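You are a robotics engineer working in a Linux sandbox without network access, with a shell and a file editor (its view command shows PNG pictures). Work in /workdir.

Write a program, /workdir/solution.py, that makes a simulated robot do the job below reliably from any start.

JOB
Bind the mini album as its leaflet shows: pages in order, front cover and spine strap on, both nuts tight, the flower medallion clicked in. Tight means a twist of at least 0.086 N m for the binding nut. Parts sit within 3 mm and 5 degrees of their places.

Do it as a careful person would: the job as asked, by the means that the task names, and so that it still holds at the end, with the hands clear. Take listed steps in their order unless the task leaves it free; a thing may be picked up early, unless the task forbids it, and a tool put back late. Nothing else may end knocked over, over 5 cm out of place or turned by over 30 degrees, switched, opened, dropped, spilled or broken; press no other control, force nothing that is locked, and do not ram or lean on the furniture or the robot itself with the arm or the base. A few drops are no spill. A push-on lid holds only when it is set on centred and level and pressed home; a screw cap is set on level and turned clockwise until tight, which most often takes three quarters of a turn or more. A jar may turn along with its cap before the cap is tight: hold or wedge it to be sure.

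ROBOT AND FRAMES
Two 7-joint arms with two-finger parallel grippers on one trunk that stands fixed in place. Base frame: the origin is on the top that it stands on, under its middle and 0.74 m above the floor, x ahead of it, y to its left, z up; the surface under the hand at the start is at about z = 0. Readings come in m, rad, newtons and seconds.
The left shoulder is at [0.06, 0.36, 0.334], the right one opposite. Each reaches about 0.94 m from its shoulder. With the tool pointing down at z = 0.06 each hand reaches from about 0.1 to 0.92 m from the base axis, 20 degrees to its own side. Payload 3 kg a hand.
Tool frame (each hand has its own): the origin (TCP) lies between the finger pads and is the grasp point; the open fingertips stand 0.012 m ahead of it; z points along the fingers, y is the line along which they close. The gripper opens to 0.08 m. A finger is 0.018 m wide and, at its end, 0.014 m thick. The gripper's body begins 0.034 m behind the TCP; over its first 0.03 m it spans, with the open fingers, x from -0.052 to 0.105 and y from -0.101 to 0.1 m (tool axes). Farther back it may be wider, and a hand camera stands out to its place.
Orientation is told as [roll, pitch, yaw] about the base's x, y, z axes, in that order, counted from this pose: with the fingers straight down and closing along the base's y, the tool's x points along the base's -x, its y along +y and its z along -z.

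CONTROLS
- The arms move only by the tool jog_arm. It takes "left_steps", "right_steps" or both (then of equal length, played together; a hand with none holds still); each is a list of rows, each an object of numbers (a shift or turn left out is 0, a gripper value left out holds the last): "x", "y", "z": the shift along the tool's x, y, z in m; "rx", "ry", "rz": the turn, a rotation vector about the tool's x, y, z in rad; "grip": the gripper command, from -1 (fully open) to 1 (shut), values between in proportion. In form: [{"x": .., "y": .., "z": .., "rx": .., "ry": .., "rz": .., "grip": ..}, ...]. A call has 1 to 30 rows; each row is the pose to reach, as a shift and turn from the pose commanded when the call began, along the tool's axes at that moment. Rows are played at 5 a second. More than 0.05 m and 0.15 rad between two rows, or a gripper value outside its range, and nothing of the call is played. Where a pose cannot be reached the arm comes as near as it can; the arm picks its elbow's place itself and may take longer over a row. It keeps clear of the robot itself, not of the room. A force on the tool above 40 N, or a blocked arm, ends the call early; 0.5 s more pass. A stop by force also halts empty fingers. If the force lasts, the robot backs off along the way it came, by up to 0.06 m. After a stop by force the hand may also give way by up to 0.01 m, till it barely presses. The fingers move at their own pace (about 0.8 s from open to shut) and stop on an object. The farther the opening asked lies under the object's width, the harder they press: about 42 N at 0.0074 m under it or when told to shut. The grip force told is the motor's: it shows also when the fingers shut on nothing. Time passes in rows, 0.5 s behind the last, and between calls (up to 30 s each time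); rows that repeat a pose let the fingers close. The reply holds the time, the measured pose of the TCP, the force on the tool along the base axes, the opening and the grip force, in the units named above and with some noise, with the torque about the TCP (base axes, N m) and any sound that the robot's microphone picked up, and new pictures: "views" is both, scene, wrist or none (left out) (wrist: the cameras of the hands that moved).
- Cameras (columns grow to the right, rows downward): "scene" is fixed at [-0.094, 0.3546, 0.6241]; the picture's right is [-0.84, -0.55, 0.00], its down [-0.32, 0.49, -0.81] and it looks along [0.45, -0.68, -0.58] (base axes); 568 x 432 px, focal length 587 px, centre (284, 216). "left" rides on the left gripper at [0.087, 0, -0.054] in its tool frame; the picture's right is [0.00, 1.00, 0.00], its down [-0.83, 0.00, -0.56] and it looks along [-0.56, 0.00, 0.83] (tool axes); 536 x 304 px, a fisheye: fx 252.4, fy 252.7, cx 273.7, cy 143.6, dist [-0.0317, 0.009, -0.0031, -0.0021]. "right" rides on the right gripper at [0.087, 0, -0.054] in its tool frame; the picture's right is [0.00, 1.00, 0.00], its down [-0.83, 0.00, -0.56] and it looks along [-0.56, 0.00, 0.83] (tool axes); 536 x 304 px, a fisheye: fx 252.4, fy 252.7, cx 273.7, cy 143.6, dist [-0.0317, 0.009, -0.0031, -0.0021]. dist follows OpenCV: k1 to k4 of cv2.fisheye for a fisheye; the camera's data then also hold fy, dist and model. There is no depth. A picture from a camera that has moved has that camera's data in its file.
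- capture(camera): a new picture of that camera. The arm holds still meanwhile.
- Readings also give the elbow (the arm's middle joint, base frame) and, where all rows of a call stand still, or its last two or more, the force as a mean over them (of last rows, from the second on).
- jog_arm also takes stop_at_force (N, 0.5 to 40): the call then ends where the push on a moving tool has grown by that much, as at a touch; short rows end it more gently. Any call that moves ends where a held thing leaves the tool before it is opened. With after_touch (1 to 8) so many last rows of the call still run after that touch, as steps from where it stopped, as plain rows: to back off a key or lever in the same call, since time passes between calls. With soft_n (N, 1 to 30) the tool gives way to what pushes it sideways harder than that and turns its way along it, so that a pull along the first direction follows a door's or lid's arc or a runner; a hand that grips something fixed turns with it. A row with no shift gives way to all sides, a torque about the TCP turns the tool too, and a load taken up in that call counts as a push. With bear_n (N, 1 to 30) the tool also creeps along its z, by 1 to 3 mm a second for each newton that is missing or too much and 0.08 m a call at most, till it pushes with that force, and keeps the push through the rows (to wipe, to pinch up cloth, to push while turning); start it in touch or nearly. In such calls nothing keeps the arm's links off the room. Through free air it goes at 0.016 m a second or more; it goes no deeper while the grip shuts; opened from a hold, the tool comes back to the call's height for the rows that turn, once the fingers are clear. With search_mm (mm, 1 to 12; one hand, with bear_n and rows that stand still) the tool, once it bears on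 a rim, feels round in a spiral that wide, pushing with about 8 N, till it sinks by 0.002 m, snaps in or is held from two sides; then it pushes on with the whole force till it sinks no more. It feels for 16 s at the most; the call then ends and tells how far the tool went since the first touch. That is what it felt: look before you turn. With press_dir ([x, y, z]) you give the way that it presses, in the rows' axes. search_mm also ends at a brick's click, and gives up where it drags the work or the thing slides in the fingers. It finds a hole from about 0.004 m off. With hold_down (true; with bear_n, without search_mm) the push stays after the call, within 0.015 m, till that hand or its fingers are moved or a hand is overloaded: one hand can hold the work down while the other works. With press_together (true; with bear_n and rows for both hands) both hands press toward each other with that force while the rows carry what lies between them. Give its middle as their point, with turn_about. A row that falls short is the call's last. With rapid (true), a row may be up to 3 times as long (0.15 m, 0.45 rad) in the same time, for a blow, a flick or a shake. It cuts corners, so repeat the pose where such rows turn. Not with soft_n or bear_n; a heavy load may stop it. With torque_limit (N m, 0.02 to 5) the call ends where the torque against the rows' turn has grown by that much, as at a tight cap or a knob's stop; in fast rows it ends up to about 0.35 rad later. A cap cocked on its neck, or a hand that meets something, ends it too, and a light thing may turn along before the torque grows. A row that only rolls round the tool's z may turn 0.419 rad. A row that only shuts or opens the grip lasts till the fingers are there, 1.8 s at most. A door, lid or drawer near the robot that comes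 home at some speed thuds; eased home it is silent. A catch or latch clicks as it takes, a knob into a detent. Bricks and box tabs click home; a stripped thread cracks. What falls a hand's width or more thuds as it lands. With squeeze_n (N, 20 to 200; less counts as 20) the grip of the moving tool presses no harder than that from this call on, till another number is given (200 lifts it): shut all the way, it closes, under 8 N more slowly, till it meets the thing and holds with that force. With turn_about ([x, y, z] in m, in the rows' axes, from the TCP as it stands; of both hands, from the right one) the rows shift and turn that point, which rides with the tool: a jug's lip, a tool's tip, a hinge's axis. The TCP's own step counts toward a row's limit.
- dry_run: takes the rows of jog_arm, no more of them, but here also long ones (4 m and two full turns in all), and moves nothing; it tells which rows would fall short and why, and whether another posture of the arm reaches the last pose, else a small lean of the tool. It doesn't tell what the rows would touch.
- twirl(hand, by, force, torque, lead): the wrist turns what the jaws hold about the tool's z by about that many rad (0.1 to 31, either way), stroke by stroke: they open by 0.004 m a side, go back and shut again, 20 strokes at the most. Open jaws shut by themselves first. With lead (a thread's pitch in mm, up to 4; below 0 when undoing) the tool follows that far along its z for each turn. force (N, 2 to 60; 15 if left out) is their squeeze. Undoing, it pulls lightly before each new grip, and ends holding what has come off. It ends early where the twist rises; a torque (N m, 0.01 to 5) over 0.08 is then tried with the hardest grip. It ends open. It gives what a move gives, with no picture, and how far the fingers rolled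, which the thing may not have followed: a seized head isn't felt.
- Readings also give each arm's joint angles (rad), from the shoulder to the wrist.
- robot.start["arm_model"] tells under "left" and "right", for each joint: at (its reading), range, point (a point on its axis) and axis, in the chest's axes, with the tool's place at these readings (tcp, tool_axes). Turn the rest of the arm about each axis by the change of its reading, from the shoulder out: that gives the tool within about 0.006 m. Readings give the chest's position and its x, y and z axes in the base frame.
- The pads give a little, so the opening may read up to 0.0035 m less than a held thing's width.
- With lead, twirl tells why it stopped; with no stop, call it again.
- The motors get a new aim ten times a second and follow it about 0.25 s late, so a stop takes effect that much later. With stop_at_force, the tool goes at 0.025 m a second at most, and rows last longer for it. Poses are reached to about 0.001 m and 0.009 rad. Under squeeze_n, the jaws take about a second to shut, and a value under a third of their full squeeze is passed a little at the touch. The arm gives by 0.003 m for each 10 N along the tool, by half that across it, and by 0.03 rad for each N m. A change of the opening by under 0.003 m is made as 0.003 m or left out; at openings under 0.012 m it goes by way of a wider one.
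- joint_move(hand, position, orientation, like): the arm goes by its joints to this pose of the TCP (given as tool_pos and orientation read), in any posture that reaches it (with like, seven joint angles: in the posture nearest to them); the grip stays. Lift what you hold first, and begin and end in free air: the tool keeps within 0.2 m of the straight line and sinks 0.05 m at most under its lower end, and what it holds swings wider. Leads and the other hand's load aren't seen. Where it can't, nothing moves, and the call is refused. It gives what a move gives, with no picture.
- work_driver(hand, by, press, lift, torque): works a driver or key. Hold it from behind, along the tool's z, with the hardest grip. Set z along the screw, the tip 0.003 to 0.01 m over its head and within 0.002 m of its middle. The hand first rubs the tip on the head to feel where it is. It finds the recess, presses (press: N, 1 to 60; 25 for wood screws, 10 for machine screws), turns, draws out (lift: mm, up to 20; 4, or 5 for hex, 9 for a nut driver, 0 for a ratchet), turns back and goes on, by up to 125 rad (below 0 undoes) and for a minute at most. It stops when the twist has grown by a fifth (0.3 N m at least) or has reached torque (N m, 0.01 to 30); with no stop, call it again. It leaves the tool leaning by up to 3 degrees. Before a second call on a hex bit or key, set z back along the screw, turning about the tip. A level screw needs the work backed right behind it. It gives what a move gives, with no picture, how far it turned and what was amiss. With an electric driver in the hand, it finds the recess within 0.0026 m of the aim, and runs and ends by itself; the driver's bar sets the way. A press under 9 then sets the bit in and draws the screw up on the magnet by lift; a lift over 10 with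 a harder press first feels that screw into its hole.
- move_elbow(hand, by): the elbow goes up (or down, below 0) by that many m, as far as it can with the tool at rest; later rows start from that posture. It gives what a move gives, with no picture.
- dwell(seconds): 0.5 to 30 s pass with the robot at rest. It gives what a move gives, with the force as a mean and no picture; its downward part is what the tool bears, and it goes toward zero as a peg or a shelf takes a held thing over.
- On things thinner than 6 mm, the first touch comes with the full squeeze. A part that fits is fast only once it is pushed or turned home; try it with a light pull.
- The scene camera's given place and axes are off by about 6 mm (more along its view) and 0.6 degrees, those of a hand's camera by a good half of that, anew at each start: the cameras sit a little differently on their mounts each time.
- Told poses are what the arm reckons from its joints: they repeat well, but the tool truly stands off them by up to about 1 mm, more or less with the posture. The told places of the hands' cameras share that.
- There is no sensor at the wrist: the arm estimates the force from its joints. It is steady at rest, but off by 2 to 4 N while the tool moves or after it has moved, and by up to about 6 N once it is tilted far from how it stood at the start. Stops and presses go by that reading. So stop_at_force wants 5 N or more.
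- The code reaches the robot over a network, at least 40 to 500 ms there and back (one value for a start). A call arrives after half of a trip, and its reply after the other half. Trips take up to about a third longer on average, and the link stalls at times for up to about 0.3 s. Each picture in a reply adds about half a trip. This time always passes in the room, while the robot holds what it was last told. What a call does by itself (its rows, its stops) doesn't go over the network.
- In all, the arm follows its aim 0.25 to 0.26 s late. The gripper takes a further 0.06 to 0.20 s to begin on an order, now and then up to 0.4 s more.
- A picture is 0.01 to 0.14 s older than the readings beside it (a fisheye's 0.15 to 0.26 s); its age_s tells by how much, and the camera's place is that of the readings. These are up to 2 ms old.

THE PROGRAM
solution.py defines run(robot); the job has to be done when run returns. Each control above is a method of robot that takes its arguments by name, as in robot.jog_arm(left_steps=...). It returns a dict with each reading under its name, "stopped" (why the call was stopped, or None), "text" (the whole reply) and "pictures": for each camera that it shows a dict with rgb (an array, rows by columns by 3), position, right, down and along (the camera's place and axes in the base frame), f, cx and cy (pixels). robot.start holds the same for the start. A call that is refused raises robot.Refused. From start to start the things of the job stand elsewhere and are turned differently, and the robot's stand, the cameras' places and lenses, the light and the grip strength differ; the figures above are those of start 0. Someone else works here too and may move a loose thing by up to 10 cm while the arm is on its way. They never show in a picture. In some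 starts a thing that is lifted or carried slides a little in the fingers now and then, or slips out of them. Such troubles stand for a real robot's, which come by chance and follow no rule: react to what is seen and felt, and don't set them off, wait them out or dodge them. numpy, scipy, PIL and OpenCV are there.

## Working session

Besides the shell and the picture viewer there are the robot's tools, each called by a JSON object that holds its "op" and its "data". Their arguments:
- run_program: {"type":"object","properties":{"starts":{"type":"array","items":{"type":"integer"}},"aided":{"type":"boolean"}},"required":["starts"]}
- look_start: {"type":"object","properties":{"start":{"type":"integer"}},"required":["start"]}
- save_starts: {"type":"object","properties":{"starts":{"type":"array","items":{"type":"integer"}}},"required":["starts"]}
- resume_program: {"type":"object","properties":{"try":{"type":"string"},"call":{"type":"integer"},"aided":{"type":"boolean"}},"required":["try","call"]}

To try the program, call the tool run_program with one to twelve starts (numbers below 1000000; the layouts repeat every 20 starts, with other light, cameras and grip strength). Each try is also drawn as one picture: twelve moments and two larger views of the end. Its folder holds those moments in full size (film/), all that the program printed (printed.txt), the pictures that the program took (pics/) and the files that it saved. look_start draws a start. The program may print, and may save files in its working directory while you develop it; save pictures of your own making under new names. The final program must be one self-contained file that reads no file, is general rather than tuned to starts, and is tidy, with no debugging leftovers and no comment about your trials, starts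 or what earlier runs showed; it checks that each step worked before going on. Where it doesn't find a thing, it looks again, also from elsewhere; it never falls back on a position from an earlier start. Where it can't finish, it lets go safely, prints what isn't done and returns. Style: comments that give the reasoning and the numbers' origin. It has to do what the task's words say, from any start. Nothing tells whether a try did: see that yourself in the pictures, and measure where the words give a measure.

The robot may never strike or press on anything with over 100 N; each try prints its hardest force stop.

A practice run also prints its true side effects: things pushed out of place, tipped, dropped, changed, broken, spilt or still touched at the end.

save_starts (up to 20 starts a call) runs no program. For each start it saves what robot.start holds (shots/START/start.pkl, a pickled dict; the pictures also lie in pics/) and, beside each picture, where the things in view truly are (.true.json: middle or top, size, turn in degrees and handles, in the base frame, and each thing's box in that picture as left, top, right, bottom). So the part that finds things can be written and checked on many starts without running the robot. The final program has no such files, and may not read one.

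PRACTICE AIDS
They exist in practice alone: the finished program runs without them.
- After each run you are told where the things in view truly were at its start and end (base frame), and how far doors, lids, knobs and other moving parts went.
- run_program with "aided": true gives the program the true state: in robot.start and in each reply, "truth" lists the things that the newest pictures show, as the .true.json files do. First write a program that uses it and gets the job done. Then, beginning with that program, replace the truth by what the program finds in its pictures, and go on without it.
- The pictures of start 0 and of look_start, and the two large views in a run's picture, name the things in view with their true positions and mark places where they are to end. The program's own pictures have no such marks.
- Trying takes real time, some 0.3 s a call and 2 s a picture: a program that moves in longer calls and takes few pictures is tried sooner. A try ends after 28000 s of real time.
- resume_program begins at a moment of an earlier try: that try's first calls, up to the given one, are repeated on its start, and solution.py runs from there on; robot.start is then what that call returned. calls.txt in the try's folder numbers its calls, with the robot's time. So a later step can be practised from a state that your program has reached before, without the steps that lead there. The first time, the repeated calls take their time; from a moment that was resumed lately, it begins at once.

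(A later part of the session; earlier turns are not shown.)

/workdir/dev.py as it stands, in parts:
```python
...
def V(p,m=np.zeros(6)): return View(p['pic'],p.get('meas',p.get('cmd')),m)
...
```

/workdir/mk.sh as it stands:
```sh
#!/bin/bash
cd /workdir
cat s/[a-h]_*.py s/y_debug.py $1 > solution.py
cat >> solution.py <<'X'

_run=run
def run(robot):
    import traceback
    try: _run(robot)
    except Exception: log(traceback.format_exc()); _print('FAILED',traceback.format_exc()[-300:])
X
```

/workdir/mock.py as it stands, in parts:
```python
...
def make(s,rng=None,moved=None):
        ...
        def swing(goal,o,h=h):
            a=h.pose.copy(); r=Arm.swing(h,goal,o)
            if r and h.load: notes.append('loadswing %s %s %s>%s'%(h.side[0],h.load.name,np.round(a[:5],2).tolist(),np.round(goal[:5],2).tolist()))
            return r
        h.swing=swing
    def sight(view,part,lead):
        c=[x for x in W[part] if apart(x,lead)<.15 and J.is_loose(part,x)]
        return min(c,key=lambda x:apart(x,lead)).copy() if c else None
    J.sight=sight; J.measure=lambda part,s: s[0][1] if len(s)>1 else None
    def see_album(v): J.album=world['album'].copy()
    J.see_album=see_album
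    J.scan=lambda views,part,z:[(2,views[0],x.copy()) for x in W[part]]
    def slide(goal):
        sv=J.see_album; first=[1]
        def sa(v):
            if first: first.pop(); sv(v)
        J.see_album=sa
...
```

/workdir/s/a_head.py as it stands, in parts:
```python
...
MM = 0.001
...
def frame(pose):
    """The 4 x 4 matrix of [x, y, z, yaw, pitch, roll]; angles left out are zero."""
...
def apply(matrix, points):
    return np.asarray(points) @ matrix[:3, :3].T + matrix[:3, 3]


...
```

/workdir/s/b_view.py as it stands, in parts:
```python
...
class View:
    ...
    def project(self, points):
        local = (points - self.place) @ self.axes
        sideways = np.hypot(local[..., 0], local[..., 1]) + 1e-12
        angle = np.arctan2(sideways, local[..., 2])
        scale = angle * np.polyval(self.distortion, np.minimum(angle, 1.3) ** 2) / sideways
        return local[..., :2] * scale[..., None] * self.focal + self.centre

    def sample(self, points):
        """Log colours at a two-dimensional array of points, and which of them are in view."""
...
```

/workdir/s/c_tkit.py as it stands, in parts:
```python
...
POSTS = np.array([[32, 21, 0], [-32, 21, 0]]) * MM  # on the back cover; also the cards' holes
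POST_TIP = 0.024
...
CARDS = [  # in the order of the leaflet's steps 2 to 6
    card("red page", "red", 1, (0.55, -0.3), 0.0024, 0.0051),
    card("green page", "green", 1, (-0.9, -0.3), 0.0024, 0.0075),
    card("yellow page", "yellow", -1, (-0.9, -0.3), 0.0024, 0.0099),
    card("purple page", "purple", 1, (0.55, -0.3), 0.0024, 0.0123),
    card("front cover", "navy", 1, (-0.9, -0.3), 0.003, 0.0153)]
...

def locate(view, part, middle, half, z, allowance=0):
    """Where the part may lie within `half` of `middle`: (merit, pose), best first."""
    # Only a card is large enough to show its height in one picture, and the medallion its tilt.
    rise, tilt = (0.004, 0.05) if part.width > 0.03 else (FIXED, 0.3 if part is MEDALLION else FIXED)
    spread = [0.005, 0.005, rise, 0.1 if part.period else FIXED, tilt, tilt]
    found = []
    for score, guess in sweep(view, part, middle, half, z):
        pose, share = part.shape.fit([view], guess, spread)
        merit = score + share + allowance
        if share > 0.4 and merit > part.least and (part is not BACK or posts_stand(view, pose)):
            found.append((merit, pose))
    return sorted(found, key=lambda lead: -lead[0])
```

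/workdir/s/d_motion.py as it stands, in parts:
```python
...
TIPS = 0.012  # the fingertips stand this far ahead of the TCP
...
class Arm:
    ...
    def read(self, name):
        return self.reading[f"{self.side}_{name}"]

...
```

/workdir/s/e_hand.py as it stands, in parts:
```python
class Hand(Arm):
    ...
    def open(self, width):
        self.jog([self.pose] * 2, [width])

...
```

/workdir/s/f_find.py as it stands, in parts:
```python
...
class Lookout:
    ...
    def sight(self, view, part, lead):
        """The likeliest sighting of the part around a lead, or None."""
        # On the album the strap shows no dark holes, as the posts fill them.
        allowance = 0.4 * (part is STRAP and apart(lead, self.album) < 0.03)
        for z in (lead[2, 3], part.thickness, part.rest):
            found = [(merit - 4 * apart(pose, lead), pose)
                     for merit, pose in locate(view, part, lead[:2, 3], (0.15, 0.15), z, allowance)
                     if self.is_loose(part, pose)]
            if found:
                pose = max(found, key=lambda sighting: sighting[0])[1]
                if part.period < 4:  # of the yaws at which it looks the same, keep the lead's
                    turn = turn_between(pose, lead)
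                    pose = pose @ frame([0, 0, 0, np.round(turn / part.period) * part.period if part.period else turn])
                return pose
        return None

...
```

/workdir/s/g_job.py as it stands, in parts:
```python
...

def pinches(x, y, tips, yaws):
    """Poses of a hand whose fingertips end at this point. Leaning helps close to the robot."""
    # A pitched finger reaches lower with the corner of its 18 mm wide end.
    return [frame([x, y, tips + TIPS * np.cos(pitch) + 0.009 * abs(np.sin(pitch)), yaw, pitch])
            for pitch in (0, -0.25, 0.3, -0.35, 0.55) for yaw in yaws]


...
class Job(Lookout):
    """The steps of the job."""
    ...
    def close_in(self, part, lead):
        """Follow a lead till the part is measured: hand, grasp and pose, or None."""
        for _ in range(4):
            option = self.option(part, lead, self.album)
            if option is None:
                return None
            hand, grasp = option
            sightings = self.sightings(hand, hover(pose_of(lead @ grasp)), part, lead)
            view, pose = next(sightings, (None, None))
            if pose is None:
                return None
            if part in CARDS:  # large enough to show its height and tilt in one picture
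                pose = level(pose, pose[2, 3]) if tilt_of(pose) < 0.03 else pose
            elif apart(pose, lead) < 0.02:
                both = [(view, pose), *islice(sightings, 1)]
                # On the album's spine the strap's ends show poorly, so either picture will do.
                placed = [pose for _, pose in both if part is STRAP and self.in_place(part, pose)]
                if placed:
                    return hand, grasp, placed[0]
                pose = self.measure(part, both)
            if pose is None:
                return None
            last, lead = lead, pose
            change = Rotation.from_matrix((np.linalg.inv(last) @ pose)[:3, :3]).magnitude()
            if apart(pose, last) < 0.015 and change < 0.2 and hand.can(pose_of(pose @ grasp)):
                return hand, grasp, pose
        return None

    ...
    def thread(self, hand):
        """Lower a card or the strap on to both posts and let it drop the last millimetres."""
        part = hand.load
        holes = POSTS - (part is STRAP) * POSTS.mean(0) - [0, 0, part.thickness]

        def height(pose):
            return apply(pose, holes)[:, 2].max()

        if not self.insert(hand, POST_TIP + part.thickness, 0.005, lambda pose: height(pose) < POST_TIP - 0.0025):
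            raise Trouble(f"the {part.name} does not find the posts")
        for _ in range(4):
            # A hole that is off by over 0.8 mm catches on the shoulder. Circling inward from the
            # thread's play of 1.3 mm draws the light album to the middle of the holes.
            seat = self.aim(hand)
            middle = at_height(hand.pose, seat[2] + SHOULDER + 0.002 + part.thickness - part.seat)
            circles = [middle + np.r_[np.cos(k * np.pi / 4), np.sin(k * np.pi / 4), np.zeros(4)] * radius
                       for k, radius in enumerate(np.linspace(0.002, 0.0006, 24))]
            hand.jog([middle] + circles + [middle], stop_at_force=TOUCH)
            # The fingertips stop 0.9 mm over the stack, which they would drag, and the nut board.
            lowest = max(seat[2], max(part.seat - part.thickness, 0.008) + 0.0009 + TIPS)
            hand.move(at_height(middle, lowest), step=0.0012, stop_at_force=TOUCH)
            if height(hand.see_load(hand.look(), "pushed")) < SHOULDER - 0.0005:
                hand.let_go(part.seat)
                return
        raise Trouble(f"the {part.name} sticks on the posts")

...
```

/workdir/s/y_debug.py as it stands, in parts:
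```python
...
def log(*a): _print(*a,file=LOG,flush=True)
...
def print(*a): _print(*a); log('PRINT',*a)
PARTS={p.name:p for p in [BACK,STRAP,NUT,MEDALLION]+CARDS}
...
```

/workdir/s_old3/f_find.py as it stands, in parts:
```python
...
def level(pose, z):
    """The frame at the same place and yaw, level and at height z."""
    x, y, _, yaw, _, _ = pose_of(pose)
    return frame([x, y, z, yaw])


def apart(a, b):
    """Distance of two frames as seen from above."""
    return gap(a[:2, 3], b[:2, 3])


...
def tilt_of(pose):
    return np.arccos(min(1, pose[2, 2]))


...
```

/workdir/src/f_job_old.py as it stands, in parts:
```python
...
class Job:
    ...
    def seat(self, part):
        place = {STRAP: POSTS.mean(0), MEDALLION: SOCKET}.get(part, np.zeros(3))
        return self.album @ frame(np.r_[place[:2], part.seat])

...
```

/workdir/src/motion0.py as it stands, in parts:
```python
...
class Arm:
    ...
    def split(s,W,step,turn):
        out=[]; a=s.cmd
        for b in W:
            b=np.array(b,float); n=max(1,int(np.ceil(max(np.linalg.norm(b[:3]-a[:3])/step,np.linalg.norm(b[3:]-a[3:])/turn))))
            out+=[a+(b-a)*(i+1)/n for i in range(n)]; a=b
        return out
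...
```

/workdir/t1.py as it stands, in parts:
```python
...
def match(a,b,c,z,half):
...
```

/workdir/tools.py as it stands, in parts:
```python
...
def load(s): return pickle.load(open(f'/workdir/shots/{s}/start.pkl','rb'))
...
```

```bash
cd /workdir && grep -n "^binding nut" runs/044_start5/log.txt; awk '/CHECKPOINT strap/{f=1} f' runs/044_start5/log.txt | cut -c1-200 | head -12; cat > /tmp/q.py <<'X'
import pickle,glob
last=None
for f in sorted(glob.glob('/workdir/runs/044_start5/v*.pkl'))[:60]:
    p=pickle.load(open(f,'rb')); n=[t['centre'][:2] for t in p['truth'] or [] if t['name'] in('binding nut','nut board')]
    if n and n!=last: print(f[-8:],n); last=n
X
python /tmp/q.py
```

```text
35:binding nut [[97.2, -194.2, 20.0, -0.0], [109.2, -159.3, 20.0, -0.0]]
CHECKPOINT strap 554.1
put_in None
  v057 t560 left [97.2, -194.3, 65.5, -1047.0, -251.0, 0.0] q3 -0.02 open 0.0301 F [1.6, -1.2, -0.5] Mz 0.08 g 0.0
sight binding nut [96.1, -194.1, 20.0, -0.0, -0.0, -0.0]
  v058 t564 left [140.8, -169.6, 65.5, -1047.0, -251.0, 0.0] q3 -0.04 open 0.0301 F [0.4, -1.8, -0.7] Mz -0.08 g 0.1
sight binding nut [119.6, -186.7, 20.0, -0.0, -0.0, -0.0]
triangulate [123.8, -244.5, -25.8, 0.0, -0.0, -0.0] 0.15384615384615385
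close_in binding nut False
  v059 t569 left [109.4, -159.5, 65.3, -523.0, -253.0, 1.0] q3 -0.15 open 0.0301 F [0.8, -1.4, -0.3] Mz 0.07 g 0.0
sight binding nut [95.4, -193.6, 20.0, -0.0, -0.0, -0.0]
  v060 t575 left [95.4, -193.8, 65.9, -1046.0, -248.0, 3.0] q3 0.03 open 0.0301 F [1.7, -3.2, -0.6] Mz -0.05 g 0.0
sight binding nut [96.5, -194.6, 20.0, -0.0, -0.0, -0.0]
v001.pkl [[0.108, -0.16], [0.097, -0.195]]
v003.pkl [[0.108, -0.16], [0.097, -0.195], [0.106, -0.185]]
v014.pkl [[0.108, -0.16], [0.097, -0.195]]
v015.pkl [[0.108, -0.16], [0.097, -0.195], [0.106, -0.185]]
v019.pkl [[0.108, -0.16], [0.097, -0.195]]
v022.pkl [[0.108, -0.16], [0.097, -0.195], [0.106, -0.185]]
v028.pkl [[0.108, -0.16], [0.097, -0.195]]
v029.pkl [[0.108, -0.16], [0.097, -0.195], [0.106, -0.185]]
v035.pkl [[0.108, -0.16], [0.097, -0.195]]
v036.pkl [[0.108, -0.16], [0.097, -0.195], [0.106, -0.185]]
v043.pkl [[0.108, -0.16], [0.097, -0.195]]
v044.pkl [[0.108, -0.16], [0.097, -0.195], [0.106, -0.185]]
v048.pkl [[0.108, -0.16], [0.097, -0.195]]
v052.pkl [[0.108, -0.16], [0.097, -0.195], [0.106, -0.185]]
v057.pkl [[0.12, -0.187], [0.097, -0.195], [0.106, -0.185]]
```

```bash
cd /workdir && cat > t29.py <<'X'
from dev import *
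import pickle
out=[]
for d in sorted(glob.glob('runs/038_*')+glob.glob('runs/04[034]_*')):
    L=open(d+'/log.txt').read().split('\n'); v=None
    for l in L:
        m=re.match(r'  (v\d+) ',l)
        if m: v=m.group(1)
        m=re.match(r'sight (\w+ (?:page|cover)) (\[.*\])',l)
        if m:
            part=[c for c in CARDS if c.name==m.group(1)][0]; pose=frame(np.array(eval(m.group(2)))/1000)
            p=pickle.load(open(d+'/'+v+'.pkl','rb')); p.pop('truth')
            out.append((d[5:],v,part.name,pose,p))
pickle.dump(out,open('/tmp/cards.pkl','wb')); print(len(out))
X
python t29.py; cat > t30.py <<'X'
from dev import *
import pickle
D=pickle.load(open('/tmp/cards.pkl','rb')); PARTS={c.name:c for c in CARDS}
tiles=[]
for d,v,n,pose,p in D:
    part=PARTS[n]
    if abs(pose[2,3]-part.seat)<.002 and len(tiles)<40 and hash(d+v)%2:
        view=V(p,p['mount']); row=[]
        for post in POSTS:
            px=view.project(apply(pose,post)).astype(int); im=np.pad(p['pic']['rgb'],((40,40),(40,40),(0,0)))[px[1]+5:px[1]+55,px[0]+20:px[0]+60]
            row.append(cv2.resize(im,None,fx=3,fy=3,interpolation=cv2.INTER_CUBIC))
        tiles.append(np.hstack(row))
tiles=tiles[:len(tiles)//6*6]
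cv2.imwrite('/tmp/o.png',np.vstack([np.hstack(tiles[i:i+6]) for i in range(0,min(30,len(tiles)),6)])[...,::-1])
X
python t30.py
```

```text
161
```

View /tmp/o.png

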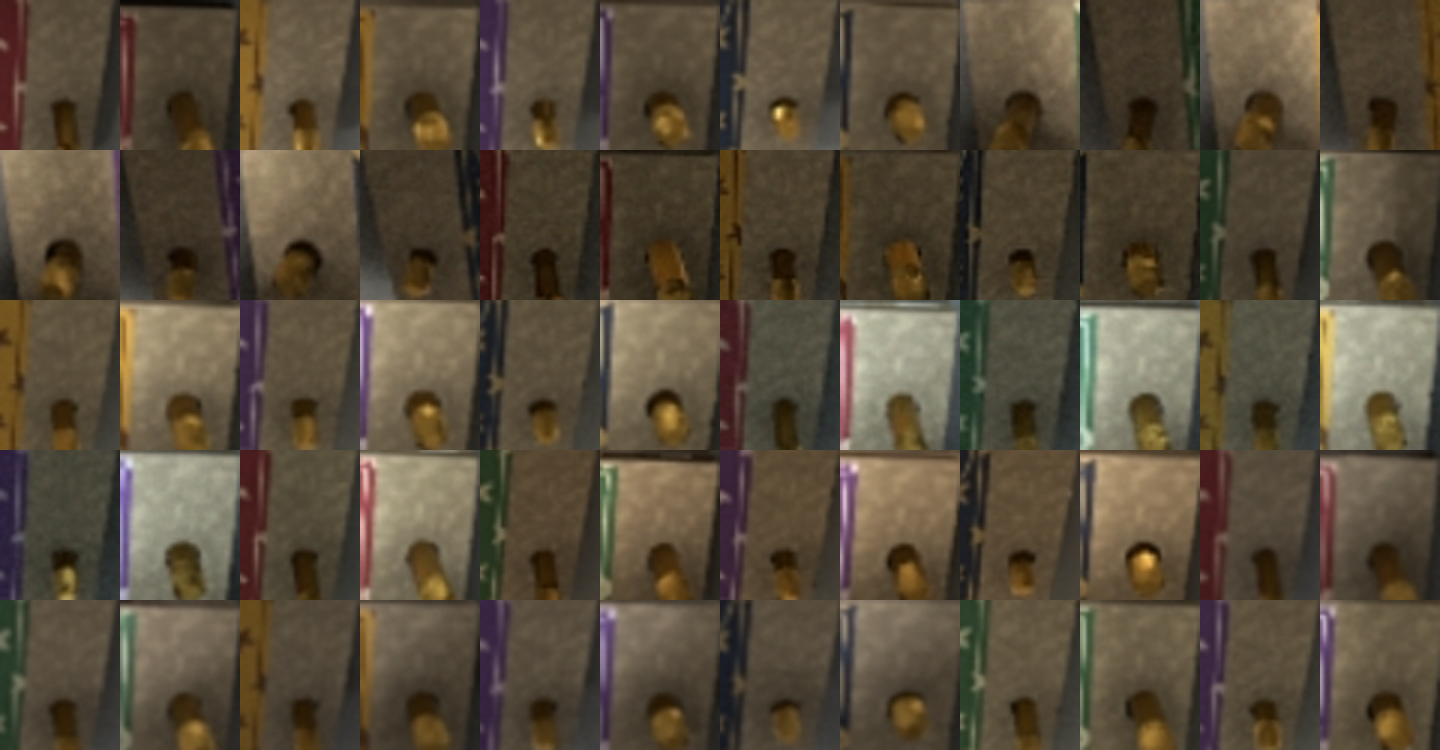

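```bash
cd /workdir && cat > t30.py <<'X'
from dev import *
import pickle
D=pickle.load(open('/tmp/cards.pkl','rb')); PARTS={c.name:c for c in CARDS}
pos,neg=[],[]
def cue(view,pose,part):
    heights=np.linspace(.004,max(POST_TIP-part.seat-.001,.005),6)
    def brass(hs):
        s=view.sample(apply(pose,POSTS[:,None]+np.outer(hs,[0,0,1])))[0]
        return (s[...,0]-s[...,2]).mean(1)
    return brass(heights)-brass(-heights-.004)
for d,v,n,pose,p in D:
    part=PARTS[n]; view=V(p,p['mount']); c=cue(view,pose,part)
    if abs(pose[2,3]-part.seat)<.0017: pos.append((c.min(),c.max(),d,v,n))
    else: neg.append((c.min(),c.max(),d,v,n,round(pose[2,3]*1000,1)))
for x in sorted(pos)[:10]: print('pos',np.round(x[:2],2),x[2:])
for x in sorted(neg)[-10:]: print('neg',np.round(x[:2],2),x[2:])
print(len(pos),len(neg))
X
python t30.py
```

```text
pos [0.55 0.66] ('044_start5', 'v047', 'front cover')
pos [0.55 0.7 ] ('038_start2', 'v039', 'purple page')
pos [0.57 0.71] ('038_start2', 'v046', 'front cover')
pos [0.59 0.77] ('044_start5', 'v040', 'purple page')
pos [0.61 0.77] ('038_start12', 'v040', 'purple page')
pos [0.61 0.72] ('038_start19', 'v040', 'purple page')
pos [0.61 0.68] ('044_start5', 'v032', 'yellow page')
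pos [0.61 0.69] ('038_start15', 'v048', 'front cover')
pos [0.62 0.67] ('038_start30', 'v046', 'front cover')
pos [0.64 0.75] ('038_start6', 'v046', 'front cover')
neg [-0.01 -0.01] ('038_start14', 'v026', 'red page', np.float64(18.3))
neg [-0.01  0.  ] ('038_start4', 'v043', 'front cover', np.float64(18.5))
neg [-0.01  0.03] ('038_start14', 'v038', 'red page', np.float64(18.4))
neg [-0.01  0.03] ('044_start14', 'v028', 'yellow page', np.float64(18.2))
neg [-0.01  0.04] ('038_start15', 'v035', 'purple page', np.float64(18.0))
neg [-0.01  0.01] ('038_start19', 'v034', 'purple page', np.float64(17.9))
neg [-0.01  0.05] ('038_start15', 'v042', 'front cover', np.float64(19.3))
neg [-0.    0.01] ('043_start14', 'v028', 'yellow page', np.float64(18.4))
neg [-0.  0.] ('038_start14', 'v034', 'red page', np.float64(18.4))
neg [0.   0.01] ('038_start13', 'v041', 'front cover', np.float64(19.5))
73 88
```

```bash
cd /workdir && python - <<'X'
def sub(p,a,b):
    t=open(p).read(); assert t.count(a)==1,(p,a,t.count(a)); open(p,'w').write(t.replace(a,b))
sub('s/g_job.py','''def pinches(x, y, tips, yaws):
    """Poses of a hand whose fingertips end at this point. Leaning helps close to the robot."""
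    # A pitched finger reaches lower with the corner of its 18 mm wide end.
    return [frame([x, y, tips + TIPS * np.cos(pitch) + 0.009 * abs(np.sin(pitch)), yaw, pitch])
''','''def tips_under(pitch):
    """How far the fingers reach under the TCP; pitched, with the corner of their 18 mm wide end."""
    return TIPS * np.cos(pitch) + 0.009 * abs(np.sin(pitch))


def pinches(x, y, tips, yaws):
    """Poses of a hand whose fingertips end at this point. Leaning helps close to the robot."""
    return [frame([x, y, tips + tips_under(pitch), yaw, pitch])
''')
sub('s/g_job.py','0.008) + 0.0009 + TIPS)','0.008) + 0.0009 + tips_under(seat[4]))')
sub('s/g_job.py','''                pose = level(pose, pose[2, 3]) if tilt_of(pose) < 0.03 else pose
''','''                pose = level(pose, pose[2, 3]) if tilt_of(pose) < 0.03 else pose
                if pose[2, 3] < part.seat + 0.002 and on_posts(view, pose):  # it hides the album
                    self.album = level(pose, 0)
''')
sub('s/c_tkit.py','''def locate(view''','''def on_posts(view, pose):
    """Whether both posts stand out of a card's holes.

    Brass has a log ratio of red to blue that is 0.6 above the spine's. The spine is sampled where
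    the posts' mirror images would be.
    """
    def brass(heights):
        shades = view.sample(apply(pose, POSTS[:, None] + np.outer(heights, [0, 0, 1])))[0]
        return np.mean(shades[..., 0] - shades[..., 2], axis=1)
    heights = np.linspace(0.004, POST_TIP - pose[2, 3] - MM, 6)
    return np.all(brass(heights) - brass(-heights - 0.004) > 0.3)


def locate(view''')
sub('s/f_find.py','''            found = [(merit - 4 * apart(pose, lead), pose)
''','''            # Of two nuts, the one at the lead counts for more than the clearer one.
            found = [(merit - 4 * apart(pose, lead) + 0.5 * (apart(pose, lead) < 0.012), pose)
''')
sub('mock.py',"J.sight=sight;","J.sight=sight; Job.close_in.__globals__['on_posts']=lambda v,p:False;")
X
python mock.py 14 9; grep -c . runs/044_start5/log.txt; grep -E "see_swing|turn_nut|slide|CHECKPOINT" runs/044_start5/log.txt | cut -c1-120 | awk '/CHECKPOINT strap/{f=1} f' | awk 'NR%3==0 || /turn_nut|slide|CHECK/' | head -60
```

```text
L14 7s elbow -0.461 slide [0.1, 0.04, 0.0] | loadswing r binding nut [0.22, -0.51, 0.06, -0.99, 0.55]>[0.38, -0.28, 0.06, -1.12, 0.0] | loadswing r binding nut [0.22, -0.54, 0.06, 0.02, 0.55]>[0.35, -0.29, 0.06, -0.07, 0.0] | The album is bound.
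L9 3s elbow -0.369 The album is bound.
517
CHECKPOINT strap 554.1
see_swing -0.01 T -0.02 [(79.0, 0.028)]
see_swing -0.05 T -0.03 [(267.0, 0.027)]
see_swing -0.07 T -0.05 [(98.0, 0.027)]
see_swing -0.09 T -0.07 [(289.0, 0.027)]
see_swing -0.10 T -0.09 [(111.0, 0.026)]
see_swing -0.10 T -0.10 [(295.0, 0.026)]
see_swing -0.16 T -0.16 [(125.0, 0.026)]
see_swing -0.18 T -0.19 [(321.0, 0.025)]
see_swing -0.23 T -0.23 [(145.0, 0.025)]
see_swing -0.23 T -0.24 [(332.0, 0.024)]
see_swing -0.28 T -0.28 [(168.0, 0.024)]
turn_nut 0 5.092958178940649
slide [189.6, -61.4, -221.8]
see_swing 0.00 T 0.01 [(109.0, 0.024)]
see_swing -0.02 T -0.02 [(320.0, 0.024)]
see_swing -0.05 T -0.02 [(217.0, 0.023)]
see_swing 0.00 T 0.03 [(186.0, 0.024)]
see_swing 0.00 T 0.05 [(185.0, 0.024)]
see_swing -0.01 T 0.05 [(184.0, 0.024)]
turn_nut 5.092958178940649 7.7
CHECKPOINT nut1 1071.7
see_swing 0.01 T 0.01 [(184.0, 0.023), (254.0, 0.028)]
see_swing -0.01 T 0.01 [(184.0, 0.023), (79.0, 0.028)]
see_swing 0.02 T 0.01 [(184.0, 0.023), (262.0, 0.027)]
see_swing 0.01 T 0.03 [(183.0, 0.023), (88.0, 0.027)]
see_swing 0.03 T 0.05 [(184.0, 0.023), (282.0, 0.027)]
see_swing 0.04 T 0.05 [(184.0, 0.023), (110.0, 0.026)]
see_swing 0.04 T 0.06 [(184.0, 0.023), (290.0, 0.026)]
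see_swing 0.05 T 0.06 [(184.0, 0.023), (110.0, 0.025)]
see_swing 0.06 T 0.08 [(183.0, 0.023), (290.0, 0.025)]
see_swing 0.09 T 0.08 [(184.0, 0.023), (110.0, 0.025)]
see_swing 0.09 T 0.10 [(184.0, 0.023), (289.0, 0.024)]
see_swing 0.10 T 0.10 [(184.0, 0.023), (109.0, 0.024)]
see_swing 0.08 T 0.10 [(184.0, 0.023), (341.0, 0.023)]
see_swing 0.00 T 0.01 [(184.0, 0.024), (305.0, 0.024)]
see_swing -0.03 T -0.01 [(184.0, 0.023), (294.0, 0.023)]
turn_nut 0 7.7
CHECKPOINT nut2 1482.8
CHECKPOINT medallion 1584.3
```

```bash
cd /workdir && ./mk.sh s/z_0.py && cat > sm.sh <<'X'
#!/bin/bash
# summary of runs: sm.sh 045
for d in /workdir/runs/$1_*; do echo "== $(basename $d) $(grep CHECKPOINT $d/log.txt | awk '{printf "%s:%d ", substr($2,1,4), $3}')"; grep -E "PRINT|^slide|^drag|NOTCLEAR|Traceback|Error|hardest|leant|thud|crack" $d/log.txt | grep -v "album is bound" | cut -c1-${2:-200} | head -${3:-8}; done
X
chmod +x sm.sh; ./sm.sh 044
```

```text
== 044_start14 surv:137 red:253 gree:317 
slide [329.6, -283.2, -1633.2]
PRINT A step did not work out: the yellow page lies beside its place
PRINT A step did not work out: the album is not where it was
PRINT A step did not work out: the album is not where it was
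PRINT A step did not work out: the album is not where it was
PRINT A step did not work out: the album is not where it was
PRINT A step did not work out: the album is not where it was
PRINT A step did not work out: the album is not where it was
== 044_start5 surv:141 red:212 gree:273 yell:335 purp:405 fron:466 stra:554 nut1:1071 nut2:1482 meda:1584 
PRINT A step did not work out: the fingers have no room round the binding nut
slide [189.6, -61.4, -221.8]
```

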